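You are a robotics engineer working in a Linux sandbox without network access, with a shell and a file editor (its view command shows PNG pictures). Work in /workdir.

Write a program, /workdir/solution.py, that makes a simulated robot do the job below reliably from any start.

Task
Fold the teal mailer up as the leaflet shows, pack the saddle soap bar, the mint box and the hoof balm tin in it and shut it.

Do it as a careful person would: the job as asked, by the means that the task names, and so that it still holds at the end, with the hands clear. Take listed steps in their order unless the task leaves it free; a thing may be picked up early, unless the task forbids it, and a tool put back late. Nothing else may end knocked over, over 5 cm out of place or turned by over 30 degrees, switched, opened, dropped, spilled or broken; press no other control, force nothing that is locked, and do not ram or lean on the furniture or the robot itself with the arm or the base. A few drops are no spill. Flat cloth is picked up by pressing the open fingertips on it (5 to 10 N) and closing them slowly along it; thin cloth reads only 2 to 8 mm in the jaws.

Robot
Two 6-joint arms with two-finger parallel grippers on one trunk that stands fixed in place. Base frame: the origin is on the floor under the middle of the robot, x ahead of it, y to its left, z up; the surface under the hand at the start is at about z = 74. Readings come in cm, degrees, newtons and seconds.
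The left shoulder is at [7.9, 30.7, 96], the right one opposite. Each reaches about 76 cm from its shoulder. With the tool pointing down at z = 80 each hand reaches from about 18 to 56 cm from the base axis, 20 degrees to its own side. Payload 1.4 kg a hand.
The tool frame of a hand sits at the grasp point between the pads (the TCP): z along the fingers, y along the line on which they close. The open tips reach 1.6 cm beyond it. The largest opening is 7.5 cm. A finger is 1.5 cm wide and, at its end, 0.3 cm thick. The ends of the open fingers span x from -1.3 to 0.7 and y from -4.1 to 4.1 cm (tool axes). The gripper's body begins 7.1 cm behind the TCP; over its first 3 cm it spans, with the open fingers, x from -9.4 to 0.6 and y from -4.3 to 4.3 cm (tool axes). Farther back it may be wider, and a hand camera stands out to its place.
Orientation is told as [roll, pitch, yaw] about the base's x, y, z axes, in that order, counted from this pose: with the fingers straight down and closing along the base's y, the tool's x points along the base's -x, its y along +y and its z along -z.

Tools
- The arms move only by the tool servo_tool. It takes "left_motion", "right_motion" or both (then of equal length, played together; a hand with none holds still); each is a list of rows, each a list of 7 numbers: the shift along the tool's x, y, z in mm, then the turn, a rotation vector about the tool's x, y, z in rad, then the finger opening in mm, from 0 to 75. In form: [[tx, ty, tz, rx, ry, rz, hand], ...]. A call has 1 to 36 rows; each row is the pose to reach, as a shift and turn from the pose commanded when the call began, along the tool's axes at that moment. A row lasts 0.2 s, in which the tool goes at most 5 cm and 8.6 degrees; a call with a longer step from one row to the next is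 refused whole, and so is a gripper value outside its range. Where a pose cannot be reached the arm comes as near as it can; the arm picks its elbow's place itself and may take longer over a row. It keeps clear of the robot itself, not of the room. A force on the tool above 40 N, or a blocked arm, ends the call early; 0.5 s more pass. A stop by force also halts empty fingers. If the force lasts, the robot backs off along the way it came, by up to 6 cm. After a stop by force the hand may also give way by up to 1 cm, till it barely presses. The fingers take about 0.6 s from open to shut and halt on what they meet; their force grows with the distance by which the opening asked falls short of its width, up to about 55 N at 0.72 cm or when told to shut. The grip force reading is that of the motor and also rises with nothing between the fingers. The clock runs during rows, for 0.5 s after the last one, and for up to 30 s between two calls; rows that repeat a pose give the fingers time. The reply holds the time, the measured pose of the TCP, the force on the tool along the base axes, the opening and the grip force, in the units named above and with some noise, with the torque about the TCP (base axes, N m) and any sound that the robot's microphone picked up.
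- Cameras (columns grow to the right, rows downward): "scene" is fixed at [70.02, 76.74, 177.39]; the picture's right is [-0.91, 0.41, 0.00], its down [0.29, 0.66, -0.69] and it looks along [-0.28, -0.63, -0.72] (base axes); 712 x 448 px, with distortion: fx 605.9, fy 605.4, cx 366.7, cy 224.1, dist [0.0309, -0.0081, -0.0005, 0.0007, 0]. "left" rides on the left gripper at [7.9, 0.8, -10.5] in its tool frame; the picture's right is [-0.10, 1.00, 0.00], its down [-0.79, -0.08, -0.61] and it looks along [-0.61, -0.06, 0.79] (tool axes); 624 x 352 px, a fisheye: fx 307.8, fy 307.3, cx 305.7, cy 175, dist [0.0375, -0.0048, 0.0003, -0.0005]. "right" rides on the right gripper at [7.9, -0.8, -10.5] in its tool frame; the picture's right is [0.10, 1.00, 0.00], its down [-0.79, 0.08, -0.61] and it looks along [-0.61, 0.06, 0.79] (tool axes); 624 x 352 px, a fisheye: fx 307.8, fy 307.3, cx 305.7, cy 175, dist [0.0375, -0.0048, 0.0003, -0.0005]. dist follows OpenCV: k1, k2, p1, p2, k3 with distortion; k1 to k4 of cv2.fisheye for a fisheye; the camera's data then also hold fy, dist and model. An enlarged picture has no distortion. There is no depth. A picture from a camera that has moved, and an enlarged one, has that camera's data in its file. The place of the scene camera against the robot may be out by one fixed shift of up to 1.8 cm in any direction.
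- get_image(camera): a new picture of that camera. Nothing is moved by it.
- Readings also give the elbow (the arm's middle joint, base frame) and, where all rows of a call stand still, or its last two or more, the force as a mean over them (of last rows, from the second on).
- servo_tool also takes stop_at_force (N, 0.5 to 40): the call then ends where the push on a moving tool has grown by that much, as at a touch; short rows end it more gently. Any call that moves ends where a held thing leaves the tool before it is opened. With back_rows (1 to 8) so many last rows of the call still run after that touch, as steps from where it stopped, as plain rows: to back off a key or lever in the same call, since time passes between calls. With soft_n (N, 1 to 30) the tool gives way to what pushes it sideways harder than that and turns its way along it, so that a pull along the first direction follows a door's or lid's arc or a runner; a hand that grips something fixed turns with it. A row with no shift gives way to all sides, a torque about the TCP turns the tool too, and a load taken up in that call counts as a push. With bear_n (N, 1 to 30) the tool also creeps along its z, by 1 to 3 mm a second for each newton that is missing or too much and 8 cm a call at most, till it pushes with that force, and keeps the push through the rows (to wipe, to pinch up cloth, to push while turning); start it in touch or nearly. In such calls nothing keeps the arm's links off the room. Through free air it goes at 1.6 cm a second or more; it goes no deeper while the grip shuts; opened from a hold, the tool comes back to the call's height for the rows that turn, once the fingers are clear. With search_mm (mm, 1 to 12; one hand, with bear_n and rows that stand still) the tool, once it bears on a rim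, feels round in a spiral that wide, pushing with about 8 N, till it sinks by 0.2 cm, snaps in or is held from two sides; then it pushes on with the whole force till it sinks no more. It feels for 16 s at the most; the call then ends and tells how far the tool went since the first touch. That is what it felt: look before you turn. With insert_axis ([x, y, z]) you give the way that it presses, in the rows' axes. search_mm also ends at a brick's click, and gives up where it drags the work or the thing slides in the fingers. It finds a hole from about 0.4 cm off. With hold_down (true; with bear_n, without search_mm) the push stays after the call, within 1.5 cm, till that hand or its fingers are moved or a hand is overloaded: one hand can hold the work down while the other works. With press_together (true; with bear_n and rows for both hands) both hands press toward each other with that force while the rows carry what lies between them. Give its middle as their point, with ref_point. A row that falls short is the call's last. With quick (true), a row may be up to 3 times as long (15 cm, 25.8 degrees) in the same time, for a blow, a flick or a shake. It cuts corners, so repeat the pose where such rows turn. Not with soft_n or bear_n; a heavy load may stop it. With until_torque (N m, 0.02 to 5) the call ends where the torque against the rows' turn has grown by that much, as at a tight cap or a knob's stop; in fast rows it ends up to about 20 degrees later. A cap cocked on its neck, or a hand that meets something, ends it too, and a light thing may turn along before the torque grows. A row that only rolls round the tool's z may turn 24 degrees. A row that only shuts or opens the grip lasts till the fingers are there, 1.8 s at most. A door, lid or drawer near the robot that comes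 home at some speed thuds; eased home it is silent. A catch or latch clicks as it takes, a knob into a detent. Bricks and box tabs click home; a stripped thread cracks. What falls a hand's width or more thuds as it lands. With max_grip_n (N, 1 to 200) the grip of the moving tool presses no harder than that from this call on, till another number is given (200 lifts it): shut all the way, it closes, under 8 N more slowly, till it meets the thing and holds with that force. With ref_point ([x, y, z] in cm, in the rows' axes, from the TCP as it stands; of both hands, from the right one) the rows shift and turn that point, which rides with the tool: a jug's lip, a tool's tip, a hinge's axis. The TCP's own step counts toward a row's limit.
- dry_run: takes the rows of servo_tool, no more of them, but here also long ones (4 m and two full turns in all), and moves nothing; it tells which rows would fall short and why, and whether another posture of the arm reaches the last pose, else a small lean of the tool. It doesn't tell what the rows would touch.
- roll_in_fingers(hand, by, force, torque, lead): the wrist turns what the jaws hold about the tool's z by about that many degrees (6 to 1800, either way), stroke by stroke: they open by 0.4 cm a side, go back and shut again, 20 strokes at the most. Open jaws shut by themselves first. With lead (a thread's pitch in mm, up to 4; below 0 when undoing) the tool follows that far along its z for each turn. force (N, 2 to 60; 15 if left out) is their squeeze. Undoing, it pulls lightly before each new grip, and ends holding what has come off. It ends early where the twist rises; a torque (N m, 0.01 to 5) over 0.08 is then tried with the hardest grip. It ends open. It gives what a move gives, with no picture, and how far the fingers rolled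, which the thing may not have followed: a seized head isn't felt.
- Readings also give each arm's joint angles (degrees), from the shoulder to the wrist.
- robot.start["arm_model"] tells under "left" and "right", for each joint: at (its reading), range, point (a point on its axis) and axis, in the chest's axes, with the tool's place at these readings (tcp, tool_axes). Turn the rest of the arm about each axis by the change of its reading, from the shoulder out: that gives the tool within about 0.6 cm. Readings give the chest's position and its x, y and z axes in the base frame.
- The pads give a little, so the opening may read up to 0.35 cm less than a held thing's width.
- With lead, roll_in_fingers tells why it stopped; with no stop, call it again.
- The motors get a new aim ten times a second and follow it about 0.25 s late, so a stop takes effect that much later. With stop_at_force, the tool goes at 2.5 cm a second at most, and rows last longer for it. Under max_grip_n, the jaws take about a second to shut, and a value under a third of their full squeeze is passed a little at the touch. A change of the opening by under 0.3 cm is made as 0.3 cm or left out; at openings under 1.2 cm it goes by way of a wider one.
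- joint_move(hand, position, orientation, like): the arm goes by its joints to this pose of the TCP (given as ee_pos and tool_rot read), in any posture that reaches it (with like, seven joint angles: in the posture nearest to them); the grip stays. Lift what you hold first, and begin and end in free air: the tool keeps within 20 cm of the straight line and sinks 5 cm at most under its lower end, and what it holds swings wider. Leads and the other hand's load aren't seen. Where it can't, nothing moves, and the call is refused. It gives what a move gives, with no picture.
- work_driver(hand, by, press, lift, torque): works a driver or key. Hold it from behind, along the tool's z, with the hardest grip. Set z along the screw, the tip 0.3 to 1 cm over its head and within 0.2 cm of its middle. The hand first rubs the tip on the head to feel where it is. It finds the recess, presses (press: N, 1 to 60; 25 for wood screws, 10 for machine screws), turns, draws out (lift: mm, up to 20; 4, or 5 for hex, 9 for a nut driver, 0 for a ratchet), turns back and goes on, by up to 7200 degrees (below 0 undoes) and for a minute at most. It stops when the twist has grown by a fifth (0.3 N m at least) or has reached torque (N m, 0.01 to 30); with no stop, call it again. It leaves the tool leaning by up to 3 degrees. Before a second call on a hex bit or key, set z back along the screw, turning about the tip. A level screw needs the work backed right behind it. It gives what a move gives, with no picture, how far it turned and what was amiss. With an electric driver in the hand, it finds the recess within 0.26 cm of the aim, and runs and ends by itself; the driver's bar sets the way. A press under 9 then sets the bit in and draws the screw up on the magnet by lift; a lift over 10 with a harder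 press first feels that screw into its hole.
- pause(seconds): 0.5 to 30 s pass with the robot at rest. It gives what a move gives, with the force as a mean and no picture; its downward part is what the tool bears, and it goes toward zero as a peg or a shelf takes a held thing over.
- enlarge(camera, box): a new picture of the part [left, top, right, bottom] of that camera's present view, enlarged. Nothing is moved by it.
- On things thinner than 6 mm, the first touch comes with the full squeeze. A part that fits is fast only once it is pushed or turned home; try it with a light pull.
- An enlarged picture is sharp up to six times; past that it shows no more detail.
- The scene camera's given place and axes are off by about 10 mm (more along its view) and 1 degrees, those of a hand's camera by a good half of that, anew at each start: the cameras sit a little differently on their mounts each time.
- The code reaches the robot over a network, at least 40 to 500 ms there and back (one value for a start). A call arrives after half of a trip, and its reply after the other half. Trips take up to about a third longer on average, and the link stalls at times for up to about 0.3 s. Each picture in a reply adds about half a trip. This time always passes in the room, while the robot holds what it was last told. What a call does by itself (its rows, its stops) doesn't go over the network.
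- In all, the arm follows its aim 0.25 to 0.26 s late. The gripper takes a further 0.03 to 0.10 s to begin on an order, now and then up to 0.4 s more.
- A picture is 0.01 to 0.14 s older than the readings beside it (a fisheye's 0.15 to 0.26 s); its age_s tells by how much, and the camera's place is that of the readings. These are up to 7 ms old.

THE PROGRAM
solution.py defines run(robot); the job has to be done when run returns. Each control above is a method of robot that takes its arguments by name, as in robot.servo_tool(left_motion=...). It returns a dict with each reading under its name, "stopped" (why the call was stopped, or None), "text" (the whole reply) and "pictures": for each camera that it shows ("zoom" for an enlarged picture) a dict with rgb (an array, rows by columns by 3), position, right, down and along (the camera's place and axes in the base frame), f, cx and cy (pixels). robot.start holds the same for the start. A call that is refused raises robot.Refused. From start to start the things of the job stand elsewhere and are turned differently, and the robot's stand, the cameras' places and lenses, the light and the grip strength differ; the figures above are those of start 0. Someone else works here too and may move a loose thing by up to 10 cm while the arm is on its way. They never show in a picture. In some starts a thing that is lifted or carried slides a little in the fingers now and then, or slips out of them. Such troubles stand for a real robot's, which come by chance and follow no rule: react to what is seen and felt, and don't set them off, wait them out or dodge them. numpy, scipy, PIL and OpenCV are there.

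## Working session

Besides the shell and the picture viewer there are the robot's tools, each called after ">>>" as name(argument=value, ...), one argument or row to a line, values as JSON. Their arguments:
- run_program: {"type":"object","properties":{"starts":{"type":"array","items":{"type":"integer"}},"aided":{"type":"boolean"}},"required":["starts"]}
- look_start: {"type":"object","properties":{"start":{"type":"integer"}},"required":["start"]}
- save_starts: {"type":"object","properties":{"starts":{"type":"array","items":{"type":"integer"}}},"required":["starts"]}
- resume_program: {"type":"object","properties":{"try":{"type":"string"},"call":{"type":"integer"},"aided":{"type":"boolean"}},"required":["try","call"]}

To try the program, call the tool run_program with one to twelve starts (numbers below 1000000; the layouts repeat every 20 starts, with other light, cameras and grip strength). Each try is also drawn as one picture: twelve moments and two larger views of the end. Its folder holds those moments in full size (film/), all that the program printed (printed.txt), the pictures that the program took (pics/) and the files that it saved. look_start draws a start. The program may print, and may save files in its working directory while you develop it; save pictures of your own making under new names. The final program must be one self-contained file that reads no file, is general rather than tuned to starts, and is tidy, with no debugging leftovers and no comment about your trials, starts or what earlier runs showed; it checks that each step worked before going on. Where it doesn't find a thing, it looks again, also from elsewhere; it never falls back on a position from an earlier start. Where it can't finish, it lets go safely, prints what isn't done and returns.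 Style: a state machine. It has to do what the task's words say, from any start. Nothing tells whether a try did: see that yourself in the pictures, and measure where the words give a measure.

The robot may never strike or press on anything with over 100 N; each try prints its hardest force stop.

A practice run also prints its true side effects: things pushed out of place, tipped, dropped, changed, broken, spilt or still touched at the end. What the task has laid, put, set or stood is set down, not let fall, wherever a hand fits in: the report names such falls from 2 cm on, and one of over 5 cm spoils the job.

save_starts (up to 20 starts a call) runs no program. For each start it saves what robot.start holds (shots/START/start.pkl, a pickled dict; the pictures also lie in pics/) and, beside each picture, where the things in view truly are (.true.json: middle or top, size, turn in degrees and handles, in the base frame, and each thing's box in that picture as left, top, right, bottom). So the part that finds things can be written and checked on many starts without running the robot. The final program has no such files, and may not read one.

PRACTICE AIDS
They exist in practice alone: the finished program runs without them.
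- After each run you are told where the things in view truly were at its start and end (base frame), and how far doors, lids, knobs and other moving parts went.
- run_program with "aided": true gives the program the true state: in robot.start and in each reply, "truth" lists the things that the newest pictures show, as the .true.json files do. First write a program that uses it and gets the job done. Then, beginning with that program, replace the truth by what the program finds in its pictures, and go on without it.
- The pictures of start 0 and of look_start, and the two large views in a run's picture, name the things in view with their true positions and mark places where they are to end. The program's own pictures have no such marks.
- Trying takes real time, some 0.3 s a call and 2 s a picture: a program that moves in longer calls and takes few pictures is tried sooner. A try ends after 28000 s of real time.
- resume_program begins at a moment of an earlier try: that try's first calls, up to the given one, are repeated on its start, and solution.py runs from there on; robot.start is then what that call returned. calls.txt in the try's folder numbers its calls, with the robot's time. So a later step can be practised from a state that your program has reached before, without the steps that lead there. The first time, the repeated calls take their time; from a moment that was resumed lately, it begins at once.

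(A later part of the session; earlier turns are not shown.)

```bash
cd /workdir; cat src/f_job.py
```

```text
# ---------------------------------------------------------------- the job

LOOK = Pose(vec(14, -4, 17), tool(55, (-28, 18)), 7.5)
ASIDE = Pose(vec(25, -4, 16), tool(35, (-20, 10)), 7.5)
SURVEY = [Pose(vec(*tip), tool(yaw, lean), 7.5) for tip, yaw, lean in (
    ((22, -9, 22), 0, (0, 0)), ((30, -4, 21), -65, (8, 8)), ((24, 3, 20), -10, (0, 14)),
    ((17, -5, 21), 70, (-8, 0)), ((15, -6, 15), 30, (-25, 0)))]
CLOSE_VIEWS = [Pose(vec(*tip), tool(yaw, lean), 7.5) for tip, yaw, lean in (
    ((16, 0, 7), 20, (10, 0)), ((8, -9, 8), 0, (0, 28)), ((3, -2, 8), -45, (0, 5)), ((6, 5, 10), 0, (0, 22)),
    ((5, 0, 8), 0, (-30, 0)), ((6, -5, 9), 45, (-18, 18)), ((8, 0, 8), 80, (-40, 0)), ((10, 3, 10), 60, (0, 0)))]

# Outlines on one side of the mailer: what has to lie on the table, and what the card and the hands take up
# in front of the leaflet.
FOOTING = [(10, -6), (10, 6), (2, -9.5)]
FLAT_OUTLINE = [(0, 28), (7, 27.6), (14, 19.5), (19, 14)]
LEAD_OUTLINE = [(25, 21), (32, 18), (35, 13)]
WORK_OUTLINE = [(0, 20), (12, 21), (25, 21), (35, 17), (41, 3)]

# Boxes (middle X, Y, half width, half depth) that the card sweeps, or in which the fingers pass low over the table.
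BLANK_ZONES = [(0, 0, 22.6, 5.4), (0, 4.8, 13.7, 16.3), (0, 24, 7.8, 3.2)]
SHOVEL_ZONE = (18, 14.5, 5.5, 7.5)
WORK_ZONES = [(0, 0.5, 31, 6.5), (0, 15, 14.5, 28.5)]

SHUT = {'lid': 90, 'tuck': 90, 'left wing': 90, 'right wing': 90}
EAR_IN = 91
TRIES, MORE_TRIES = 4, {'shift': 12, 'look': 12, 'wing': 7, 'back_upright': 8}
LEAST_AGREEMENT = 0.55


def describe(state):
    return ' '.join(state).replace('_', ' ')


def outline(mailer, points, sides=(-1, 1)):
    return mailer.world([(side * x, y, 0) for side in sides for x, y in points])


class Plan:
    """The place for the first creases, which need the most room, the place for all the rest,
    and the hand that leads the first creases."""

    def __init__(self, ground):
        self.ground = ground
        grid = [SQUARE.but({'x': x, 'y': y, 'yaw': yaw})
                for x in np.arange(29.5, 42) for y in np.arange(-8, 9, 2) for yaw in (-95, -90, -85)]
        self.first, self.lead = min(((mailer, hand) for hand in ('right', 'left') for mailer in grid), key=self.flat_cost)
        self.work = min(grid, key=lambda mailer: self.cost(mailer, outline(mailer, WORK_OUTLINE), 1.2))

    def cost(self, mailer, reach, x_spread):
        lack = (np.maximum(-on_map(self.ground.room, reach), 0).max()
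                + np.maximum(0.5 - on_map(self.ground.table, outline(mailer, FOOTING)), 0).max())
        return (4 * lack + ((mailer['x'] - SQUARE['x']) / x_spread) ** 2
                + (mailer['y'] / 5) ** 2 + ((mailer['yaw'] + 90) / 4) ** 2)

    def flat_cost(self, choice):
        mailer, hand = choice
        reach = np.vstack([outline(mailer, FLAT_OUTLINE), outline(mailer, LEAD_OUTLINE, [SIDE[hand]])])
        return self.cost(mailer, reach, 6)

    def clearance(self, points, blank):
        """How far points lie from where the card and the fingers have yet to pass; blank is the mailer while flat."""
        zones = [(self.work, zone) for zone in WORK_ZONES]
        if blank:
            zones.append((self.first, vec(SIDE[self.lead], 1, 1, 1) * SHOVEL_ZONE))
            zones += [(blank.toward(self.first, part), zone) for part in (0.25, 0.5, 0.75, 1) for zone in BLANK_ZONES]
        beyond = np.array([np.abs(mailer.local(points)[..., :2] - zone[:2]) - zone[2:] for mailer, zone in zones])
        return (np.linalg.norm(np.maximum(beyond, 0), axis=-1) + np.minimum(beyond.max(-1), 0)).min(0)

    def parking_place(self, item, spot, others, blank, farthest):
        """The nearest place for this thing that is out of the way, handy and clear of the others."""
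        hand, points = hand_for(spot.centre), MAP_POINTS.reshape(-1, 3)
        reach = np.linalg.norm((points - arm_base(SIDE[hand]))[:, :2], axis=1)
        handy = (reach > 28) & (reach < farthest) & (SIDE[hand] * points[:, 1] < -10) & (points[:, 0] > 26)
        points, reach = points[handy], reach[handy]
        covered = footprint(item, points, bearing(hand, points))
        clear, inside = self.clearance(covered, blank).min(-1), on_map(self.ground.table, covered).min(-1)
        lacks = [(2 - clear) / 2, 5 * (1.2 - clear), (4 - inside) / 4, 5 * (0.5 - inside), 32 - reach, 30 - points[:, 0]]
        for other, (centre, heading, _) in others.items():
            apart = beside_item(other, vec(*centre[:2], heading)[None], covered.reshape(1, -1, 3)[..., :2])
            apart = apart.reshape(len(points), -1).min(-1)
            lacks += [(4 - apart) / 2, 10 * (2.2 - apart)]
        cost = 10 * np.maximum(lacks, 0).sum(0) + np.linalg.norm(points - spot.centre, axis=1) + np.abs(reach - 40) / 2
        return points[cost.argmin()]


class Job(Moves):
    """A state machine: after each step it looks, and the next state follows from what it then finds undone."""

    def __init__(self, robot):
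        super().__init__(Rig(robot), None)
        self.carrier = Carrier(self.rig)
        self.sessions, self.calibrated, self.lost = [], False, False
        self.ground = self.plan = self.lead = self.tin_hand = None
        self.spots, self.packed, self.locked = {}, set(), set()
        self.tries = Counter()

    def run(self):
        while state := self.next_state():
            self.tries[state] += 1
            if self.tries[state] > MORE_TRIES.get(state[0], TRIES):
                print(f'Not done: the step "{describe(state)}" and what follows it.')
                return
            self.attempt(state)
        print('The mailer is folded, packed and shut.')

    def attempt(self, state):
        print(describe(state))
        try:
            getattr(self, state[0])(*state[1:])
        except (Setback, self.rig.robot.Refused) as setback:
            print('  setback:', setback)
            self.recover()

    def next_state(self):
        mailer = self.mailer
        if mailer is None:
            return ('survey',)
        if self.lost:
            return ('look',)
        ears = {hand: min(mailer[f'{hand} front ear'], mailer[f'{hand} back ear']) for hand in HANDS}
        begun, flat = max(ears.values()) > 40, self.flat()
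        if len(self.packed) == len(ITEMS) and self.opening() < 60:
            return None if self.opening() < 4 else ('press',) if self.opening() < 31 else ('close',)
        for item in ITEMS:
            if not self.locked and self.tries['park', item.name] < TRIES and self.in_the_way(item):
                return 'park', item.name
        if not mailer.near(self.plan.first if flat else self.plan.work, 2.2, 4.5):
            return ('shift',)
        if not self.calibrated:
            return ('calibrate',)
        if flat:
            return ('crease',)
        for wall in ('back', 'front'):
            if not begun and mailer[wall] < 80 - 4 * self.tries[wall + '_wall',]:
                return (wall + '_wall',)
        if begun and not self.rolled(self.lead) and mailer['back'] < 84 - 2 * self.tries['back_upright',]:
            return ('back_upright',)
        for hand in (OTHER[self.lead], self.lead):
            if ears[hand] < EAR_IN - 2 * self.tries['ears', hand] and self.open_side(hand):
                return 'ears', hand
        for hand in (self.lead, OTHER[self.lead]):
            if not self.rolled(hand):
                return 'side', hand
            if hand not in self.locked and self.tries['lock', hand] < 3:
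                return 'lock', hand
        for item in ITEMS:
            if item.name not in self.packed:
                return 'pack', item.name
        if not 71 - 3 * self.tries['tuck',] < mailer['tuck'] < 86 and min(mailer[f'{hand} wing'] for hand in HANDS) < 40:
            return ('tuck',)
        for hand in HANDS:
            if mailer[f'{hand} wing'] < 87 - self.tries['wing', hand] / 3:
                return 'wing', hand
        for hand in HANDS:
            if mailer[f'{hand} wing'] > 95 + 1.5 * self.tries['square_wing', hand]:
                return 'square_wing', hand
        return ('close',)

    def rolled(self, hand):
        return self.mailer[f'{hand} outer'] > 80 and self.curl(hand) > 150

    def open_side(self, hand):
        return self.mailer[f'{hand} outer'] < 70 and self.curl(hand) < HALF_ROLLED

    def flat(self):
        """The mailer, as long as its front and back creases are not broken."""
        if min(self.mailer['back'] - 22, self.mailer['front'] - 7) < 0:
            return self.mailer

    def in_the_way(self, item):
        spot = self.spots.get(item)
        return not spot or self.plan.clearance(footprint(item, spot.centre, spot.heading), self.flat()).min() < 0.5

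    def at_work_place(self):
        return self.mailer.near(self.plan.work, 5, 20)

    # ------------------------------------------------------------ looking

    def others(self, item):
        return {other: spot for other, spot in self.spots.items() if other != item}

    def around(self, item=None):
        return Surroundings(self.rig.hands, self.mailer, self.others(item), self.ground)

    def both(self, pose, mailer=None, **options):
        goals = {hand: self.placed(hand, pose, mailer or self.stand()) for hand in HANDS}
        self.rig.move({hand: self.around().route(hand, goal) if self.ground else self.rig.hands[hand].sweep(goal)
                       for hand, goal in goals.items()}, speed=3.5, turn=7, **options)

    def stand(self):
        """The frame for looking and waiting: the mailer's, as far as that is safe for the hands."""
        return SQUARE.but({'x': np.clip(self.mailer['x'], 34, 41), 'y': np.clip(self.mailer['y'], -8, 8)})

    def look(self, expected=None):
        """Finds the mailer anew, starting from the creases' expected angles; if need be, from elsewhere too."""
        self.mailer, self.lost, views = self.mailer.but(expected or {}), True, []
        self.locked.update(hand for hand in HANDS if self.rig.clicked and self.rolled(hand))
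        self.rig.clicked = False
        loose_side = any(self.curl(hand) > HALF_ROLLED for hand in set(HANDS) - self.locked)
        for poses in ([SURVEY[0]] * loose_side + [LOOK], [SURVEY[2 * loose_side]], [SURVEY[3]]):
            for pose in poses:
                self.both(pose, rest=5)
                views += [self.rig.view(hand) for hand in HANDS]
            mailer, agreement = self.measure(views, self.mailer)
            if agreement < LEAST_AGREEMENT:
                mailer, agreement = self.measure(views, search_near(views, self.mailer))
            if agreement >= LEAST_AGREEMENT:
                self.mailer, self.lost = mailer, False
                return
        raise Setback('the mailer is not to be made out')

    def measure(self, views, expected):
        fixed = [name for hand in self.locked for name in side_creases(hand)]
        return estimate(views, expected, [name for name in CREASES if name not in fixed])

    def check_in_place(self, hand):
        """Makes sure, with this hand's camera, that the mailer still stands where it was last seen."""
        mailer, agreement = self.measure([self.rig.view(hand)], self.mailer)
        if agreement < LEAST_AGREEMENT - 0.2 or not mailer.near(self.mailer, 1.8, 8):
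            raise Setback('the mailer has moved')

    def in_box(self, points):
        return np.all(np.abs(self.mailer.local(points)[..., :2]) < (8, 4.6), -1)

    def find(self, item, views, boxed=False):
        if boxed:
            return find_item(item, views, self.in_box, CARD)
        return find_item(item, views, lambda points: on_map(self.ground.table, points) > 0)

    def fit_arms(self, blank, views):
        """Adds these views of the flat blank to the arms' calibration; gives the blank's true place."""
        sessions = self.sessions + [(blank, [view for view in views if fit_camera(view, blank) > 50])]
        for _ in range(2):
            if min(sum(view.hand == hand for view in sessions[-1][1]) for hand in HANDS) < 2:
                raise Setback('too few pictures show the blank')
            blanks, misfits = calibrate(self.rig.hands, sessions)
            good = iter(misfits < 3)
            sessions = [(blank, [view for view in views if next(good)]) for blank, (_, views) in zip(blanks, sessions)]
            if misfits.max() < 3:
                break
        self.sessions = sessions
        self.rig.wait()
        for view in views:
            arm = self.rig.hands[view.hand]
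            view.eye, view.axes = arm.camera(view.q + arm.deviation(view.q, view.lead))
        for arm in self.rig.hands.values():
            arm.recalibrated(self.rig.reply)
        return blanks[-1]

    def survey(self):
        views = []
        for pose in SURVEY:
            self.both(pose, SQUARE, rest=5)
            views += [self.rig.view(hand) for hand in HANDS]
        blank = search_blank(views)
        if blank is None:
            raise Setback('no flat mailer is in sight')
        self.mailer = self.fit_arms(blank, views)
        self.ground = Ground(views, self.mailer)
        self.plan = Plan(self.ground)
        self.lead = self.plan.lead
        self.spots = {item: spot for item in ITEMS if (spot := self.find(item, views))}

    def calibrate(self):
        views, stand = [], self.stand().but({'x': max(self.mailer['x'], 36)})
        self.both(ASIDE)
        for hand, arm in self.rig.hands.items():
            for pose in [self.placed(hand, pose, stand) for pose in CLOSE_VIEWS] + [self.placed(hand, LOOK, self.stand())]:
                if arm.ease(pose) > 0:
                    self.rig.move({hand: [pose]}, speed=3, turn=6, rest=5)
                    views.append(self.rig.view(hand))
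            self.go(hand, ASIDE, speed=3.5)
        self.mailer = self.fit_arms(self.mailer, views)
        self.calibrated = True
        self.look()

    def recover(self):
        """Lets go and backs out the way that the fingers came; the mailer has then to be found anew."""
        self.lost = self.mailer is not None
        for _ in range(3):
            try:
                return self.back_out()
            except (Setback, self.rig.robot.Refused) as setback:
                print('  setback in backing out:', setback)

    def back_out(self):
        rig, paths = self.rig, {}
        if rig.adrift:
            rig.regain()
        if rig.laden:
            self.carrier.put_aside(rig.laden)
        for hand, arm in rig.hands.items():
            held = rig.at(hand).gap
            free = Pose(arm.pose.tip, arm.pose.R, min(held + 2, 7.5) if held > 0.1 else 0)
            away = [free._replace(tip=free.tip - back * free.R[:, 2] + rise * EZ) for back, rise in ((8, 1), (5, 1), (0, 5))]
            low = free.tip[2] < TABLE + 18
            paths[hand] = [free._replace(gap=arm.pose.gap), free, free, max(away, key=lambda pose: min(arm.ease(pose), 0)) if low else free]
        rig.move(paths, speed=1.5)

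    # ------------------------------------------------------------ folding

    def shift(self, goal=None):
        mailer, goal = self.mailer, goal or (self.plan.first if self.flat() else self.plan.work)
        if mailer['front'] > 60:
            free = [hand for hand in (self.lead, OTHER[self.lead]) if mailer[f'{hand} outer'] < 25 or self.rolled(hand)]
            hand = max(free or HANDS, key=lambda hand: min(12, self.rig.hands[hand].ease(
                *(self.placed(hand, self.astride_front(4, away), place) for place in (mailer, goal) for away in (0, 9)))))
            self.rig.move({OTHER[hand]: [self.placed(OTHER[hand], ASIDE, self.stand())]})
            self.drag_by_wall(hand, goal)
        else:
            self.drag(goal, [(12.5, 0), (19, 0)] + ([(11, 8), (10.5, 17)] if mailer['back'] < 12 else []))
        self.look()

    def crease(self):
        """Breaks the front and the back crease, from under the lid."""
        lead, other = self.lead, OTHER[self.lead]
        cramped = np.clip((34.5 - self.mailer['x']) / 5, 0, 1)
        self.go(lead, Pose(vec(20, 10, 12), tool(10, (-15, 12)), 3.5))
        self.hold(other, 7, 15.5, 21, 3 + 12 * sind(self.mailer['back']), (-33, 8), 0.2)
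        if self.mailer[f'{lead} wing'] < 8:
            self.scoop_wing(lead)
        self.slide_under_lid(lead)
        if self.where(lead)[0] > 7.8:
            raise Setback('the finger did not get under the lid')
        self.let_go(other, 3)
        self.hold(other, 2, -7.4, 22, 2.5, (-30 + 12 * cramped, -12 * cramped))
        self.tip_base(lead)
        self.let_go(other, 4)
        self.hold(other, 6.5, 0.3, 23, 3, (-35, 10 - 5 * cramped))
        self.raise_back_wall(lead)
        self.let_go(other, 8)
        self.go(lead, Pose(vec(21, 8, 12), tool(20, (-45, 10)), 7.5))
        self.look({'front': 18, 'back': 42, f'{lead} wing': 14})

    def back_wall(self):
        lead, other = self.lead, OTHER[self.lead]
        self.go(lead, Pose(vec(23, 5, 14), tool(50, (-48, 5)), 7.5))
        self.hold(other, 5.5, -1.5, 22, 4, (-38, 12))
        self.bend_back_wall(lead, 11 + 4 * self.tries['back_wall',])
        self.let_go(other, 8)
        self.look({'back': 87, 'lid': -38, 'left back ear': -34, 'right back ear': -34})

    def front_wall(self):
        lead, other = self.lead, OTHER[self.lead]
        self.go(lead, Pose(vec(17, -10, 10), tool(85, (-38, 8))))
        self.hold(other, 5.5, 1.8, 22, 5)
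        self.bend_front_wall(lead, 8 + 4 * self.tries['front_wall',])
        self.let_go(other, 10)
        self.look({'front': 87, 'left front ear': -14, 'right front ear': -14})

    def ears(self, hand):
        other, due = OTHER[hand], [wall for wall in ('front', 'back') if self.mailer[f'{hand} {wall} ear'] < EAR_IN]
        self.go(hand, Pose(vec(22, -2, 11), tool(10, (-48, 0))))
        self.clasp(other)
        self.mailer = self.mailer.but({'front': 90})
        for wall in due:
            self.fold_ear(hand, wall)
        self.go(hand, Pose(vec(22, 0, 12), tool(30, (-40, 0))))
        self.unclasp(other)
        self.look({'front': 84, 'back': min(self.mailer['back'], 72), **{f'{hand} {wall} ear': 96 for wall in due}})

    def back_upright(self):
        """On a wall that leans out, an ear folds poorly and stands too high for the side wall to roll over it."""
        hand = max(self.lead, OTHER[self.lead], key=lambda hand: min(self.mailer[f'{hand} back ear'], 60))
        self.go(hand, Pose(vec(22, 4, 11), tool(10, (-48, 10))))
        self.clasp(OTHER[hand])
        self.right_back_wall(hand)
        self.go(hand, Pose(vec(22, 4, 12), tool(30, (-40, 0))))
        self.unclasp(OTHER[hand])
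        self.look({'back': 86})

    def side(self, hand):
        """Till one side is locked, the back wall has to be held: if it leans out, its ear stands in the side wall's way."""
        other = OTHER[hand]
        self.go(hand, Pose(vec(22, -1, 11), tool(10, (-48, 10))))
        if self.open_side(other):
            self.clasp_ear(other)
        else:
            self.clasp(other)
        self.roll_side(hand)
        if self.curl(hand) > HALF_ROLLED:
            self.palm_side(hand)
            self.unclasp(hand, 7.5)
            self.unclasp(other)
        else:
            self.unclasp(other)
            self.go(other, Pose(vec(22, -3, 14), tool(0, (-25, 15)), 5))
            self.lock_side(hand)
            self.unclasp(hand, 7.5)
        self.tries['lock', hand] = 0
        self.look({'front': 88, 'back': 88, **{f'{hand} {part}': 90 for part in ('outer', 'top', 'inner', 'front ear', 'back ear')}})

    def lock(self, hand):
        self.go(OTHER[hand], ASIDE)
        if self.tries['lock', hand] > 1:
            self.seat_tab(hand)
        if not self.rig.clicked:
            self.press_ridge(hand)
        self.look()

    def tuck(self):
        """One hand holds the lid upright while the other folds the tuck flap and the wing on its side."""
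        holder = min(HANDS, key=lambda hand: (self.mailer[f'{hand} wing'] > 40, SIDE[hand] * (self.mailer['y'] + 1.5) < 0))
        other = OTHER[holder]
        self.go(holder, Pose(vec(24, 3, 15), tool(45, (-45, 0)), 7.5))
        self.clasp(other, force=12, height=3, opening=4)
        self.clasp_lid(holder)
        self.unclasp(other)
        self.go(other, Pose(vec(12, 1, 24), tool(80, (-45, 12)), 4.5))
        if self.mailer['tuck'] < 80:
            self.fold_tuck(other, 117 + 7 * self.tries['tuck',])
        else:
            self.unbend_tuck(other)
        self.go(other, Pose(vec(16, 1, 21), tool(50, (-55, 10))))
        if self.mailer[f'{other} wing'] < 84:
            self.go(other, Pose(vec(20, 7, 16), tool(10, (-65, 10))))
            self.fold_wing(other, 156, 0.7)
        self.stand_lid(holder)
        self.unclasp(holder)
        self.look({'lid': -4, 'tuck': 74, f'{other} wing': 92})

    def wing(self, hand):
        other = OTHER[hand]
        self.go(hand, Pose(vec(24, 7, 15), tool(30, (-60, 10))))
        self.clasp(other, force=14, height=3, opening=4)
        lean, unbent = -self.mailer['lid'], self.mailer[f'{hand} wing'] < 40
        self.fold_wing(hand, 170, np.interp(lean, (6, 18), (2.45, 1.65)), 0.35 + 5.2 * sind(max(lean - 6, 0)) * unbent)
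        self.unclasp(other)
        self.look({f'{hand} wing': 88})

    def square_wing(self, hand):
        self.go(OTHER[hand], ASIDE)
        self.ease_wing(hand)
        self.look({f'{hand} wing': 89})

    def over_lid(self):
        """Brings the nearer hand over the lid and the other one aside."""
        hand = 'right' if self.mailer['y'] < 1.5 else 'left'
        self.go(OTHER[hand], ASIDE)
        self.go(hand, Pose(vec(14, 0, 23), tool(70, (-40, 10)), 6))
        return hand

    def close(self):
        hand = self.over_lid()
        self.take_lid(hand)
        self.lower_lid(hand)
        self.press_lid(hand, 12)
        self.look(SHUT)

    def press(self):
        hand = self.over_lid()
        self.go(hand, self.pressing_lid(self.opening() + 25, 0))
        self.go(hand, self.pressing_lid(self.opening(), 2), speed=0.8)
        self.press_lid(hand, 12 + 3 * self.tries['press',])
        self.look(SHUT)

    # ------------------------------------------------------------ packing

    def locate(self, item, hand=None):
        """Looks for a thing with this hand's camera, and then from one place after another till it is seen well."""
        self.spots.pop(item, None)
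        spot, views = hand and self.find(item, [self.rig.view(hand)]), []
        for pose in SURVEY[:4]:
            if spot and spot.fit > 0.6:
                break
            self.both(pose, SQUARE, rest=5)
            views += [self.rig.view(hand) for hand in HANDS]
            spot = self.find(item, views) or spot
        if not spot:
            raise Setback(f'the {item.name} is not in sight')
        self.spots[item] = spot
        return spot

    def look_closely(self, item, grasp, tolerance):
        """Whether the hand's camera finds the thing where the grasp expects it (None: nowhere); and the grasp set right."""
        found = self.find(item, [self.rig.view(grasp.hand)])
        if not found:
            return None, grasp
        shift, self.spots[item] = found.centre - self.spots[item].centre, found
        turn = wrap(found.heading - grasp.heading, 180) if item.length > item.width else 0
        return bool(np.linalg.norm(shift) < tolerance and abs(turn) < 12), grasp._replace(heading=grasp.heading + turn)

    def pick(self, item, leans=LEANS):
        """Finds the thing and takes it once a close look agrees. If no grip fits, the mailer's lid is first
        drawn from over it, or else it is slid within reach."""
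        misses = 0
        self.both(ASIDE)
        for _ in range(7):
            spot, around = self.spots.get(item) or self.locate(item), self.around(item)
            grasp, (x, y, _) = around.grasp(item, spot, leans), self.mailer.local(spot.centre)
            if grasp is None and self.mailer['front'] > 60 and self.at_work_place() and abs(x) < 19 and 3 < y < 28:
                self.shift(self.mailer.but({'y': self.mailer['y'] + np.copysign(np.clip(22 - abs(x), 8, 16), x)}))
                self.both(ASIDE)
                continue
            if grasp is None:
                self.locate(item, self.carrier.fetch(item, spot, around.slide(item, spot, leans), around,
                                                     lambda hand: self.find(item, [self.rig.view(hand)])))
                continue
            self.carrier.hover(grasp, spot, around)
            agreed, grasp = self.look_closely(item, grasp, 2.0)
            if agreed is None and misses < 2:
                misses += 1
                self.locate(item)
            elif agreed is not False:       # from low down the sheen may hide its colour; the grip will tell
                self.carrier.reach_round(grasp, self.spots[item])
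                agreed, grasp = self.look_closely(item, grasp, 1.2)
                if agreed is not False:
                    spot = self.spots.pop(item)
                    self.carrier.take(item, grasp, spot)
                    return grasp, spot
                self.carrier.back_off(grasp.hand)
        raise Setback(f'the {item.name} could not be taken')

    def park(self, name):
        item = next(item for item in ITEMS if item.name == name)
        if item not in self.spots:
            self.locate(item)
        if self.in_the_way(item):
            self.set_aside(item, *self.pick(item))

    def set_aside(self, item, grasp, spot):
        goal = self.plan.parking_place(item, spot, self.others(item), self.flat(), 49 + min(grasp.lean, 15) / 3)
        grasp = grasp._replace(heading=bearing(grasp.hand, goal))
        self.carrier.carry(item, grasp, goal, self.around())
        self.carrier.set_down(item, grasp, goal)
        self.locate(item, grasp.hand)
        self.both(ASIDE)

    def pack(self, name):
        """The boxes go in side by side against the back wall, and the tin beside them, on the side that it comes from."""
        item = next(item for item in ITEMS if item.name == name)
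        tin = item.length == item.width
        if not self.tin_hand:
            self.tin_hand = hand_for((self.spots.get(ITEMS[-1]) or self.locate(ITEMS[-1])).centre)
        side = SIDE[self.tin_hand]
        if self.tries['pack', name] > 1 and self.check_packed(item, self.tin_hand):
            return
        if tin:
            self.make_room(self.tin_hand)
        grasp, spot = self.pick(item, LEANS[:2] if tin else LEANS)
        if not self.at_work_place():
            return self.set_aside(item, grasp, spot)
        hand, mailer = grasp.hand, self.mailer
        grasp = grasp._replace(heading=mailer['yaw'] + 90 + 90 * side * tin)
        slot, beside = mailer.world(side * item.slot * EX), mailer.world(vec(19 * SIDE[hand], -1, 0))
        self.carrier.carry(item, grasp, beside, self.around())
        self.check_in_place(OTHER[hand])
        self.rig.move({hand: [over(place, grasp, HEIGHT + 1.8, 0) for place in (beside, slot)]}, rest=4)
        self.carrier.set_down(item, grasp, slot, CARD, mailer.R @ (-0.8 * side * EX if tin else 1.1 * EY))
        self.check_packed(item, hand)

    def check_packed(self, item, hand):
        """Looks into the box from above, and then at the mailer."""
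        self.go(OTHER[hand], ASIDE)
        self.go(hand, Pose(vec(2, -1.5, 15), tool(0, (0, 8)), 7.5), rest=4)
        view = self.rig.view(hand)
        self.look()
        if self.find(item, [view], True):
            self.packed.add(item.name)
        return item.name in self.packed

    def make_room(self, hand):
        """Opens the fingers between the side wall and the boxes, which slides these together and away from it."""
        def pose(z, inner, outer):
            return Pose(vec((inner + outer) / 2, 1.1, z), tool(0, (0, 15)), outer - inner)

        self.go(OTHER[hand], ASIDE)
        self.go(hand, pose(10, 4.9, 6.1))
        self.go(hand, pose(1, 4.9, 6.1), speed=1.5, rest=1)
        self.go(hand, pose(1, 2.2, 7), speed=0.3, rest=2)
        self.go(hand, pose(1, 3, 6.6), pose(11, 3, 6.6), speed=1.5)


def run(robot):
    Job(robot).run()
```

```bash
cd /workdir; sed -n 284,324p src/d_moves.py; cat dev/w.py; cat dev/build.py; cat dev/tr.sh dev/lg.sh dev/seq.sh
```

```text
    @staticmethod
    def side_wall(outer, inner, reach):
        """The point on the inner wall's underside at reach from its hinge, and the way into the card there,
        with the outer wall at the angle outer and the inner one at the angle inner to the table."""
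        along, normal = swing(EX, EZ, inner)
        corner = (vec(HALF_WIDTH, 0, CARD / 2) + (TOP_HINGE - HALF_WIDTH) * swing(EX, EZ, outer)[0]
                  + (INNER_HINGE - TOP_HINGE) * swing(EX, EZ, max(0.72 * outer + 0.28 * inner, min(inner - 50, 180)))[0])
        return corner + reach * along - CARD / 2 * normal, normal

    def raise_side(self, hand):
        """Slides the lower finger under the side flap while the other hand tilts the mailer, and stands it up."""
        def pose(outer, inner, push=0.0, away=0.0):
            place, normal = self.side_wall(outer, inner, 2.5)
            R = rot(EY, 68) @ tool(0, (0, 20))
            return Pose(np.maximum(place + vec(away, 0, 0), vec(-99, -99, 0.5)), R, 7.5, push * normal, OUTER_PAD)

        start = pose(0, 0, away=5)
        self.go(hand, start._replace(tip=start.tip + 4 * EZ))
        self.go(hand, start, speed=1.2)
        level = self.tilt(OTHER[hand])
        self.go(hand, pose(0, 0), speed=1, rest=1)
        self.rig.move({OTHER[hand]: [level._replace(push=NO_PUSH), level]})
        self.go(hand, *(pose(angle, 1.1 * angle, min(angle / 10, 1.2)) for angle in steps(5, 90, 8)), speed=1.1, rest=2)
        self.go(hand, pose(90, 120, 1.5), speed=1.1, rest=2)
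        self.go(hand, pose(90, 100), pose(70, 80), pose(45, 55), pose(45, 55, away=7.5), speed=2)

    def lift_side(self, hand):
        """Sets a side wall that is already half rolled upright, with the outer fingertip."""
        def pose(outer, push=0.0, away=0.0):
            along, normal = swing(EX, EZ, outer)
            R = rot(EY, np.interp(outer, (30, 90), (66, 45))) @ tool(0, (0, 20))
            return Pose(HALF_WIDTH * EX + 4.5 * along - CARD / 2 * normal - away * R[:, 2], R, 6, push * normal, TIP - 3 * EY)

        start = np.clip(self.mailer[f'{hand} outer'] - 20, 12, 65)
        self.go(hand, pose(start, 0, 6))
        self.go(hand, pose(start), speed=1.2, rest=1)
        self.go(hand, *(pose(outer, 1.2) for outer in steps(start + 8, 90, 8)), speed=0.8, rest=2)

    def roll_side(self, hand):
        """One fingertip leads the inner wall over and down while the other holds the outer wall up."""
import io
ZOOM=(); WATCH=('lid','tuck','left wing','right wing'); STOP=None; SNAP=False; TRACE=(); FIRST=None; COUNT=None; QUIET=()
def dumps(obj):
    class P(pickle.Pickler):
        def persistent_id(s,o):
            if isinstance(o,Spy): return 'robot'
            if isinstance(o,type) and globals().get(o.__name__) is o: return o.__name__
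    f=io.BytesIO(); P(f).dump(obj); return f.getvalue()
def loads(b,robot=None):
    class U(pickle.Unpickler):
        def persistent_load(s,n): return robot if n=='robot' else globals()[n]
    return U(io.BytesIO(b)).load()
def pack_view(v): return dict(hand=v.hand,picture=dict(rgb=cv2.imencode('.png',v.rgb)[1],f=v.focal[0],fy=v.focal[1],cx=v.centre[0],cy=v.centre[1],dist=v.lens[:-1][::-1]),q=v.q,lead=v.lead,pose=(v.eye,v.axes))
def brief(m,seen=None): return f"M({m['x']:.1f},{m['y']:.1f},{m['yaw']:.0f}) "+' '.join(f"{abbr(k)}{'=' if seen is None or k in seen else '~'}{m[k]:.0f}" for k in NAMES[1:] if abs(m[k])>2.5)
class Dev(Job):
    off={k:0 for k in PLACE}; state=()
    @property
    def spy(s): return s.rig.robot
    def record(s,kind,views,**more):
        pickle.dump(dict(kind=kind,state=s.state,n=s.spy.n,views=[pack_view(v) for v in views],truth=s.spy.truth,seen=s.seen(views),off=s.off,mailer=s.mailer and s.mailer.values,**more),open(f'rec_{s.spy.n:03d}_{kind}.pkl','wb'))
    def seen(s,views): return {n for v in views for n in getattr(v,'names',())}
    def aided(s): return 'teal mailer' in s.spy.truth
    def fit_arms(s,blank,views):
        s.record('cal',views,blank=blank.values,arms={h:(a.errors,a.seat) for h,a in s.rig.hands.items()}); m=super().fit_arms(blank,views)
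        if s.aided(): t=s.spy.mailer(); s.off={k:m[k]-t[k] for k in PLACE}
        print('  cal',len(s.sessions[-1][1]),'of',len(views),brief(m),'off',np.array(list(s.off.values()))); return m
    def survey(s):
        super().survey(); print('  places',brief(s.plan.first),brief(s.plan.work),s.lead)
    lost=False
    def measure(s,views,expected):
        s.record('look',views); m,s.agreement=super().measure(views,expected); err=''
        if s.aided():
            t=s.spy.mailer(); seen={SHORT.get(n[12:]) for n in s.seen(views)}
            err=f"| {np.array([m[k]-t[k]-s.off[k] for k in PLACE])} "+' '.join(f'{abbr(k)}{m[k]-t[k]:+.0f}' for k in NAMES[1:] if k in seen and abs(m[k]-t[k])>5)
        print(f'  saw a{s.agreement:.2f}',brief(m),err); return m,s.agreement
    def find(s,item,views,boxed=False):
        s.record('find'+item.name[0],views,item=item.name,level=TABLE+CARD*boxed); t=s.spy.truth.get(item.name) if item.name in s.seen(views) else None
        spot=super().find(item,views,boxed)
        print('  find',item.name.split()[-2],spot and f'{(s.mailer.local(spot.centre) if boxed else spot.centre)[:2]} {spot.heading:.0f} f{spot.fit:.2f}',*(('err',spot.centre[:2]-t['centre'][:2]) if t and spot else ())); return spot
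    def attempt(s,state):
        if STOP and state[0] in STOP: print('stop before',state); raise SystemExit
        s.done=getattr(s,'done',0)+1
        if COUNT and s.done>COUNT: raise SystemExit
        s.state=state; print(f'{s.spy.n} t{s.spy.time:.0f}',*state); super().attempt(state)
        s.keep()
    def keep(s):
        for _,views in s.sessions:
            for v in views: [v.__dict__.pop(k,0) for k in list(v.__dict__) if getattr(v.__dict__[k],'size',0)>1000]
        s.rig.reply={k:v for k,v in s.rig.reply.items() if k not in('pictures','truth')}
        open(f'ck_{s.spy.n:03d}.pkl','wb').write(pickle.dumps(dict(n=s.spy.n,time=s.spy.time,job=dumps(s),truth=s.spy.truth,scene={k:v for k,v in s.spy.scene.items() if k!='rgb'})))
Rig.clicked=False
_view=Rig.view
def view(rig,hand,picture=None):
    v=_view(rig,hand,picture); v.names=list(getattr(rig.robot,'new',())); return v
Rig.view=view
_move=Rig.move
def move(rig,paths,**o):
    f=sys._getframe(1); names=[]
    while f: names.append((f.f_code.co_name,f.f_lineno)); f=f.f_back
    names=[n for n in names if n[0] not in('go','move')]; hit=[n for n in names if n[0] in TRACE]
    try: _move(rig,paths,**o)
    finally:
        if hit:
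            m=JOB.mailer; n=rig.robot.n
            for h in HANDS:
                p,w=rig.at(h),rig.hands[h].pose; k=vec(SIDE[h],1,1)
                if h in paths or np.abs(p.tip-w.tip).max()>.6: print(f"    {n} {names[0][0]} {h[0]}{'' if h in paths else '(idle)'} tip={(m.local(p.tip)*k).round(1)} e={((p.tip-w.tip)@m.R*k).round(1)} dR={(logrot(p.R@w.R.T)@m.R).round(0)} g={p.gap:.2f}")
            if SNAP and hit[0][0] not in QUIET:
                new={}
                if SNAP is True or 'z' in SNAP: zoom(rig.robot,m,*ZOOM); new.update(rig.robot.new)
                for h in HANDS:
                    if SNAP is not True and h[0] in SNAP: rig.robot.get_image(camera=h); new.update(rig.robot.new)
                t=new.get('teal mailer'); print('       ',t and f"M({t['centre'][0]},{t['centre'][1]},{t['centre'][2]},{t['yaw']:.0f})",' '.join(f"{abbr(SHORT[n[12:]])}={t['now']:.0f}" for n,t in new.items() if SHORT.get(n[12:]) in WATCH))
Rig.move=move
def zoom(spy,m,at=(0,3,5),half=17):
    c=spy.scene; d=m.world(at)-c['position']; z=d@c['along']; u=c['cx']+c['f']*(d@c['right'])/z; v=c['cy']+c['f']*(d@c['down'])/z; r=half*c['f']/z
    spy.enlarge(camera='scene',box=[int(b) for b in (max(0,u-r*1.5),max(0,v-r),min(712,u+r*1.5),min(448,v+r))])
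def begin(robot):
    if not CHECKPOINTS: return Dev(Spy(robot))
    D=[pickle.loads(zlib.decompress(base64.b64decode(c))) for c in CHECKPOINTS]; J=[(d,loads(d['job'],Spy(robot,d['n']))) for d in D]
    d,job=min(J,key=lambda j:abs(j[1].rig.reply['time']-robot.start['time'])); spy=job.rig.robot; spy.scene=d['scene']
    if spy.truth or 'truth' in robot.start: spy.truth=d['truth']
    job.spots={next((i for i in ITEMS if i.name==k),k):v for k,v in job.spots.items()}; job.done=0; job.tries.clear(); return job
@logged
def run(robot):
    global JOB
    JOB=job=begin(robot)
    try:
        if FIRST: FIRST(job)
        job.run(); print(f'end {job.spy.n} t{job.spy.time:.0f}')
    except SystemExit: pass
"""build.py [experiment.py[,more.py] [checkpoint.pkl ...]] -> solution.py (no argument: the final program)"""
import sys,glob,base64,zlib,pickle
s=''.join(open(f).read() for f in sorted(glob.glob('/workdir/src/*.py')))
if len(sys.argv)>1:
    s+=open('/workdir/dev/hooks.py').read()
    B=[open(f,'rb').read() for f in sys.argv[2:]]; s+=f"CHECKPOINTS={[base64.b64encode(zlib.compress(b)) for b in B]!r}\n"
    s+=''.join(open(f).read() for f in sys.argv[1].split(','))
open('/workdir/solution.py','w').write(s); compile(s,'solution.py','exec')
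#!/bin/bash
# tr.sh RUN_startN: trace with the truth on the same line
python3 - "$1" <<'P'
import sys,re
out=[]
for l in open(f'/workdir/runs/{sys.argv[1]}/log.txt'):
    l=l.rstrip()
    if l.startswith('       ') and out: out[-1]+=' | '+' '.join(sorted(l.split()))
    else: out.append(re.sub(r"; the commanded.*|\['stopped.*",'',l))
print('\n'.join(re.sub(r' +',' ',re.sub(r'(?<=\d)\.(?=[ \]])','',o))[:210] for o in out))
P
#!/bin/bash
# lg.sh RUN_startN [from] [to]: compact log
awk -v a=${2:-0} -v b=${3:-9999} '/^[0-9]+ t[0-9]+ /{n=$1} n>=a && n<=b' /workdir/runs/$1/log.txt | sed "s/ \['.*//; s/ \[\".*//; s/[lr][fb]e=\(89\|9[01]\) //g; s/[lr][oti]=90 //g; s/front=\(89\|9[01]\) //; s/back=\(89\|9[01]\) //; s/ [lr]t+[6-9] [lr]i-[6-9]//g; s/  */ /g; s/; the commanded pose is now the measured one//" | cut -c1-${W:-200}
#!/bin/bash
# seq.sh RUN: state sequences after front_wall
for r in /workdir/runs/$1_start*; do echo "== ${r##*start}: $(awk '/^[0-9]+ t[0-9]+ /{printf "%s%s ",$3,($3=="pack"||$3=="park")?"":(" " substr($4,1,1)); st=$3; h=substr($4,1,1)} /click/{printf "[c] "} /^[a-zN].*( - |done)/{printf "<%s> ",substr($0,index($0," - ")+3,44)} /saw/{o=""; n=split(st=="ears"?("back," h "fe," h "be"):st=="back_upright"?"back":st=="tuck"?"tuck,lw,rw":(st~/wing/)?(h "w"):"",K,","); for(i=1;i<=n;i++) if(match($0," " K[i] "=[-0-9]+")) o=o (o?",":"") substr($0,RSTART+length(K[i])+2,RLENGTH-length(K[i])-2); if(o) printf "(%s) ",o}' $r/log.txt | sed 's/back_upright/up/g; s/square_wing/sq/g; s/survey //; s/calibrate/cal/; s/_wall//g; s/  */ /g')"; done
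```

```bash
cd /workdir; cat src/a_base.py src/c_rig.py
```

```text
"""Folds the teal mailer, packs the soap, the mint box and the tin in it and shuts it.

Lengths are in cm, angles in degrees, forces in N. The mailer's frame has its origin on the table
under the middle of the base, X to the right, Y toward the lid and Z up.
"""
import re
from collections import Counter, namedtuple
from functools import partial

import cv2
import numpy as np
from scipy.optimize import least_squares
from scipy.spatial import KDTree
from scipy.spatial.transform import Rotation

TABLE = 74.0
HANDS = ('left', 'right')
SIDE = {'left': -1, 'right': 1}
OTHER = {'left': 'right', 'right': 'left'}
EX, EY, EZ = np.eye(3)


class Setback(Exception):
    """A step did not work out; it may be tried again after a new look."""


# ---------------------------------------------------------------- geometry

def vec(*values):
    return np.array(values, float)


def unit(v):
    return np.asarray(v, float) / (np.linalg.norm(v, axis=-1, keepdims=True) + 1e-12)


def sind(angle):
    return np.sin(np.radians(angle))


def cosd(angle):
    return np.cos(np.radians(angle))


def wrap(angle, period=360):
    return (angle + period / 2) % period - period / 2


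def rotvec(v):
    return Rotation.from_rotvec(v, degrees=True).as_matrix()


def logrot(R):
    return Rotation.from_matrix(R).as_rotvec(degrees=True)


def rot(axis, angle):
    return rotvec(np.multiply.outer(angle, axis))


DOWN = np.diag([-1.0, 1.0, -1.0])


def tool(yaw=0.0, lean=(0.0, 0.0)):
    """Attitude in the mailer's frame. At yaw 0 the camera is at the front and the fingers close
    along X; lean tells by how many degrees the tips then point toward X and Y."""
    return rotvec([lean[1], -lean[0], 0]) @ rot(EZ, yaw + 90) @ DOWN


# ---------------------------------------------------------------- arms

JOINT_LOW = vec(-148, -88, 2, -88, 2, -118)
JOINT_HIGH = vec(173, 118, 175, 88, 178, 118)
STIFFNESS = np.radians(vec(80, 80, 80, 10, 10, 10))     # N m per degree
DEAD_BAND = vec(0.38, 1.15, 0.87, 0.85, 0.9, 0.9)       # by so much friction holds a joint back
DROOP = vec(0, 0.1, 0.14, 0.1, 0, 0)
BACKLASH = vec(0.2, 0.12, 0.06, 0.1, 0.1, 0.08)
UPPER_ARM, FOREARM, WRIST_LINK, HAND_LINK = 26.4, vec(24.5, 0, 6), 7.4, vec(4.4, 0, 16.63)
LINK_MASSES = vec(1.3, 1.0, 0.45, 0.4, 0.6)
FLANGE = np.array([[0, 0, 1.0], [0, 1, 0], [-1, 0, 0]])
TIP = vec(0, 0, 1.6)
HULL = np.array([(x, y, z, 0.3) for x in (-9.4, 0.6) for y in (-4.3, 4.3) for z in (-7.1, -10.1)]
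                + [(7.9, 0, -10.5, 2.9), (-4.4, 0, -13, 3.1), (-4.4, 0, -16.6, 3.5)])      # balls: x, y, z, radius

Chain = namedtuple('Chain', 'tcp R origins axes')


def arm_base(side):
    return vec(6, -30 * side, 96)


def forward(side, q):
    """The tool's pose and each joint's origin and axis for angles q (..., 6)."""
    q1, q2, q3, q4, q5, q6 = np.moveaxis(np.asarray(q, float), -1, 0)
    R1 = rot(EZ, side * q1)
    R3 = R1 @ rot(EY, q2 + q3 - 90)
    R4 = R3 @ rot(EY, q4)
    R5 = R4 @ rot(EZ, -side * (q5 - 90))
    R = R5 @ rot(EX, side * q6) @ FLANGE
    shoulder = arm_base(side) + 2 * R1[..., 0]
    elbow = shoulder + UPPER_ARM * (R1 @ rot(EY, q2))[..., 2]
    knuckle = elbow + R3 @ FOREARM
    wrist = knuckle + WRIST_LINK * R4[..., 0]
    origins = [shoulder - 2 * R1[..., 0], shoulder, elbow, knuckle, wrist, wrist]
    axes = [side * R1[..., 2], R1[..., 1], R1[..., 1], R1[..., 1], -side * R4[..., 2], side * R5[..., 0]]
    return Chain(wrist + R @ HAND_LINK, R, np.stack(origins, -2), np.stack(axes, -2))


def inverse(side, tcp, R):
    """Joint angles for a pose of the tool, and their least distance from a limit (below 0: out of reach)."""
    wrist = tcp - R @ HAND_LINK - arm_base(side)
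    swing = np.degrees(np.arctan2(wrist[1], wrist[0]))
    pitch, yaw, roll = Rotation.from_matrix(rot(EZ, -swing) @ R @ FLANGE.T).as_euler('YZX', degrees=True)
    out = np.hypot(*wrist[:2]) - 2 - WRIST_LINK * cosd(pitch)
    up = wrist[2] + WRIST_LINK * sind(pitch)
    span, fore = np.hypot(out, up), np.linalg.norm(FOREARM)

    def corner(a, b, c):
        return np.degrees(np.arccos(np.clip((a * a + b * b - c * c) / (2 * a * b), -1, 1)))

    q2 = 90 - np.degrees(np.arctan2(up, out)) - corner(UPPER_ARM, span, fore)
    q3 = 180 - corner(UPPER_ARM, fore, span) + np.degrees(np.arctan2(FOREARM[2], FOREARM[0]))
    q = vec(side * swing, q2, q3, pitch - q2 - q3 + 90, 90 - side * yaw, side * roll)
    return q, min((q - JOINT_LOW).min(), (JOINT_HIGH - q).min(), 4 * (UPPER_ARM + fore - span - 0.5))


def trunk_clearance(side, q, gap):
    """How far the hand, its camera and its wrist keep from the platform and the arms' columns."""
    chain = forward(side, q)
    hull = np.vstack([HULL, [(0, y * (gap / 2 + 0.3), 1.6, 0.3) for y in (-1, 1)]])
    balls = np.vstack([chain.tcp + hull[:, :3] @ chain.R.T, chain.origins[4] - 5.8 * side * chain.axes[4]])
    platform = np.linalg.norm(np.maximum(np.abs(balls - vec(0, 0, 80)) - vec(17.3, 43, 5), 0), axis=1)
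    beside = np.hypot(balls[:, 0] - 6, np.abs(balls[:, 1]) - 30) - 6.5
    column = np.hypot(np.maximum(beside, 0), np.maximum(balls[:, 2] - 98, 0))
    return (np.minimum(platform, column) - np.r_[hull[:, 3], 3.7]).min()


def joint_torques(chain, point, force):
    """N m at each joint for a force at a point."""
    return (chain.axes * np.cross(point - chain.origins, force)).sum(-1) / 100


def weight_torques(chain):
    _, shoulder, elbow, knuckle, wrist, _ = chain.origins
    centres = [(shoulder + elbow) / 2, (elbow + knuckle) / 2, knuckle, wrist, wrist + 8 * chain.R[:, 2]]
    return sum(joint_torques(chain, centre, -9.81 * mass * EZ) * (np.arange(6) <= last)
               for centre, mass, last in zip(centres, LINK_MASSES, (1, 2, 2, 3, 5)))


class Arm:
    """What lies between an arm's readings and its true pose: joint offsets, sag and the camera's seat."""

    PRIOR = np.r_[np.zeros(6), 0, 0.1, 0.3, 0.3, 0.3, 0, np.zeros(6)]
    SPREAD = np.r_[1, 1, 1.5, 3, 3, 3, 1e-3, 0.15, 0.3, 0.5, 0.5, 1e-3, 0.4, 0.4, 0.4, 0.7, 0.7, 0.7]

    def __init__(self, hand, start):
        self.side = SIDE[hand]
        self.errors = self.PRIOR.copy()
        chain, picture = forward(self.side, read_joints(start, hand)), start['pictures'][hand]
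        self.seat = chain.R.T @ (picture['position'] - chain.tcp), chain.R.T @ picture_axes(picture)

    def deviation(self, q, lead):
        sag = self.errors[6:12] * weight_torques(forward(self.side, q))
        return self.errors[:6] + sag - BACKLASH * lead / DEAD_BAND

    def camera(self, q_true):
        chain = forward(self.side, q_true)
        position, axes = self.seat[0] + self.errors[12:15], self.seat[1] @ rotvec(self.errors[15:])
        return chain.tcp + chain.R @ position, chain.R @ axes


def read_joints(reply, hand):
    return np.array(reply[hand + '_joint angles'], float)[[0, 1, 3, 4, 5, 6]]


def picture_axes(picture):
    return Rotation.from_matrix(np.stack([picture[k] for k in ('right', 'down', 'along')], 1)).as_matrix()




# ---------------------------------------------------------------- motion

Pose = namedtuple('Pose', 'tip R gap push at', defaults=(0.0, np.zeros(3), TIP))
Pose.__doc__ = """Place of the point between the fingertips, attitude, opening, and the push on the work
with the point of the tool where it acts."""

ROW_SHIFT, ROW_TURN, ROWS_IN_CALL = 4.8, 8.2, 36


def between(a, b, part):
    R = rotvec(part * logrot(b.R @ a.R.T)) @ a.R
    return Pose(a.tip + part * (b.tip - a.tip), R, *(x + part * (y - x) for x, y in zip(a[2:], b[2:])))


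def turn_between(a, b):
    return np.linalg.norm(logrot(a @ b.T))


def read_pose(reply, hand, gap):
    R = Rotation.from_euler('xyz', reply[hand + '_tool_rot'], degrees=True).as_matrix() @ DOWN
    return Pose(vec(*reply[hand + '_ee_pos']), R, gap)


class Hand(Arm):
    """Turns wanted poses and pushes into aims for the soft, sticky joints."""

    def __init__(self, hand, start):
        super().__init__(hand, start)
        self.name = hand
        self.take_over(start, min(start[hand + '_finger_gap'], 7.5))

    def take_over(self, reply, gap):
        """Goes on from where the arm is read to be, as at the start and after a stop."""
        self.aim, self.lead = read_pose(reply, self.name, gap), np.zeros(6)
        self.recalibrated(reply)

    def recalibrated(self, reply):
        self.pose = self.measured(reply)._replace(gap=self.aim.gap)
        self.q = self.joints(self.pose)[0]

    def measured(self, reply):
        q = read_joints(reply, self.name)
        chain = forward(self.side, q + self.deviation(q, self.lead))
        return Pose(chain.tcp + chain.R @ TIP, chain.R, reply[self.name + '_finger_gap'])

    def joints(self, pose):
        return inverse(self.side, pose.tip - pose.R @ TIP, pose.R)

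    def ease(self, *poses):
        """How easily all these poses are taken up; below 0, one is out of reach or too near the trunk."""
        solutions = [(*self.joints(pose), pose.gap) for pose in poses]
        return min(min(margin - 4, 5 * (trunk_clearance(self.side, q, gap) - 0.7)) for q, margin, gap in solutions)

    def sweep(self, pose, start=None):
        """A path to the pose that turns each joint evenly, and so stays within its range."""
        start = start or self.pose
        chains = forward(self.side, np.linspace(self.joints(start)[0], self.joints(pose)[0], 9)[1:-1])
        gaps = np.linspace(start.gap, pose.gap, 9)[1:-1]
        return [Pose(tcp + R @ TIP, R, gap) for tcp, R, gap in zip(chains.tcp, chains.R, gaps)] + [pose]

    def aim_at(self, pose):
        """The pose of the TCP to ask for, so that the tool takes up this pose and pushes as it tells."""
        q = self.joints(pose)[0]
        self.lead = np.clip(self.lead + 6 * (q - self.q), -DEAD_BAND, DEAD_BAND)
        self.q, self.pose = q, pose
        chain = forward(self.side, q)
        give = joint_torques(chain, chain.tcp + chain.R @ pose.at, pose.push) / STIFFNESS
        q = np.clip(q - self.deviation(q, self.lead) + self.lead - DROOP + give, JOINT_LOW, JOINT_HIGH)
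        tcp, R = forward(self.side, q)[:2]
        return Pose(tcp + max(0.3 - trunk_clearance(self.side, q, pose.gap), 0) * EX, R, pose.gap)

    def row(self, aim):
        shift, turn = self.aim.R.T @ (aim.tip - self.aim.tip), logrot(self.aim.R.T @ aim.R)
        return [*map(float, np.r_[10 * shift, np.radians(turn), np.clip(10 * aim.gap, 0, 75)])]


class Rig:
    """Both arms and their cameras."""

    def __init__(self, robot):
        self.robot, self.reply = robot, robot.start
        self.hands = {hand: Hand(hand, robot.start) for hand in HANDS}
        self.clicked, self.laden, self.adrift = False, None, False

    def move(self, paths, speed=2.5, turn=5.0, rest=0, **options):
        """Takes each hand through its poses, in straight lines and in step with the other hand.
        speed and turn are per row of 0.2 s; rest rows at the end let the arm catch up."""
        legs = max(map(len, paths.values()))
        paths = {hand: [self.hands[hand].pose, *path] + path[-1:] * (legs - len(path)) for hand, path in paths.items()}
        steps = {hand: [] for hand in paths}
        for leg in range(legs):
            ends = {hand: path[leg:leg + 2] for hand, path in paths.items()}
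            count = int(np.ceil(max(max(np.linalg.norm(b.tip - a.tip) / speed, turn_between(a.R, b.R) / turn,
                                        np.linalg.norm(b.push - a.push) / 2.5, abs(b.gap - a.gap) / speed / 2, 0.5)
                                    for a, b in ends.values())))
            for hand, (a, b) in ends.items():
                steps[hand] += [between(a, b, (i + 1) / count) for i in range(count)]
        self.play({hand: poses + poses[-1:] * rest for hand, poses in steps.items()}, **options)

    def play(self, steps, **options):
        if any(self.hands[hand].joints(pose)[1] < -1 for hand, poses in steps.items() for pose in poses):
            raise Setback('a pose is out of reach')
        aims = [{hand: self.hands[hand].aim_at(pose) for hand, pose in zip(steps, poses)}
                for poses in zip(*steps.values())]
        while aims:
            aims = self.send(aims, options)

    def send(self, aims, options):
        """Sends as many of the aims as fit into one call and gives those that are still to go."""
        before = {hand: arm.aim for hand, arm in self.hands.items()}
        rows, last = [], before
        for aim in aims:
            count = 1 + int(max(max(np.linalg.norm(pose.tip - last[hand].tip) / ROW_SHIFT,
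                                    turn_between(pose.R, last[hand].R) / ROW_TURN) for hand, pose in aim.items()))
            rows += [{hand: between(last[hand], pose, (i + 1) / count) for hand, pose in aim.items()}
                     for i in range(count)]
            last = aim
        sent = rows[:ROWS_IN_CALL]
        self.note(self.robot.servo_tool(**options, **{hand + '_motion': [self.hands[hand].row(row[hand]) for row in sent]
                                                      for hand in sent[0]}))
        for hand, aim in sent[-1].items():
            self.hands[hand].aim = aim
        trouble = self.reply['stopped'] or ('short by' in self.reply['text'] and 'an arm fell short')
        if not trouble:
            return rows[ROWS_IN_CALL:]
        self.adrift = not self.reply['stopped']
        row = re.search(r'row (\d+)', trouble)
        if row and 'left the tool' in trouble and not self.laden:
            for hand, arm in self.hands.items():
                arm.aim = read_pose(self.reply, hand, arm.aim.gap)
            return [{**before, **aim} for aim in rows[min(int(row[1]), len(sent)) - 1:]]
        for arm in self.hands.values():
            arm.take_over(self.reply, arm.aim.gap)
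        raise Setback(trouble)

    def note(self, reply):
        self.reply = reply
        self.clicked |= 'click' in reply['text'].lower()

    def regain(self):
        """After a row fell short the commanded pose is unknown; a move by joints sets it anew."""
        for hand, arm in self.hands.items():
            orientation = Rotation.from_matrix(arm.aim.R @ DOWN).as_euler('xyz', degrees=True)
            self.note(self.robot.joint_move(hand=hand, position=arm.aim.tip.tolist(), orientation=orientation.tolist(),
                                            like=self.reply[hand + '_joint angles']))
        self.adrift = False

    def wait(self, seconds=0.5):
        self.note(self.robot.pause(seconds=seconds))

    def at(self, hand):
        return self.hands[hand].measured(self.reply)

    def view(self, hand, picture=None):
        picture = picture or self.robot.get_image(camera=hand)['pictures'][hand]
        arm = self.hands[hand]
        R = picture_axes(picture) @ arm.seat[1].T
        q = inverse(arm.side, picture['position'] - R @ arm.seat[0], R)[0]
        return View(hand, picture, q, arm.lead, arm.camera(q + arm.deviation(q, arm.lead)))
```

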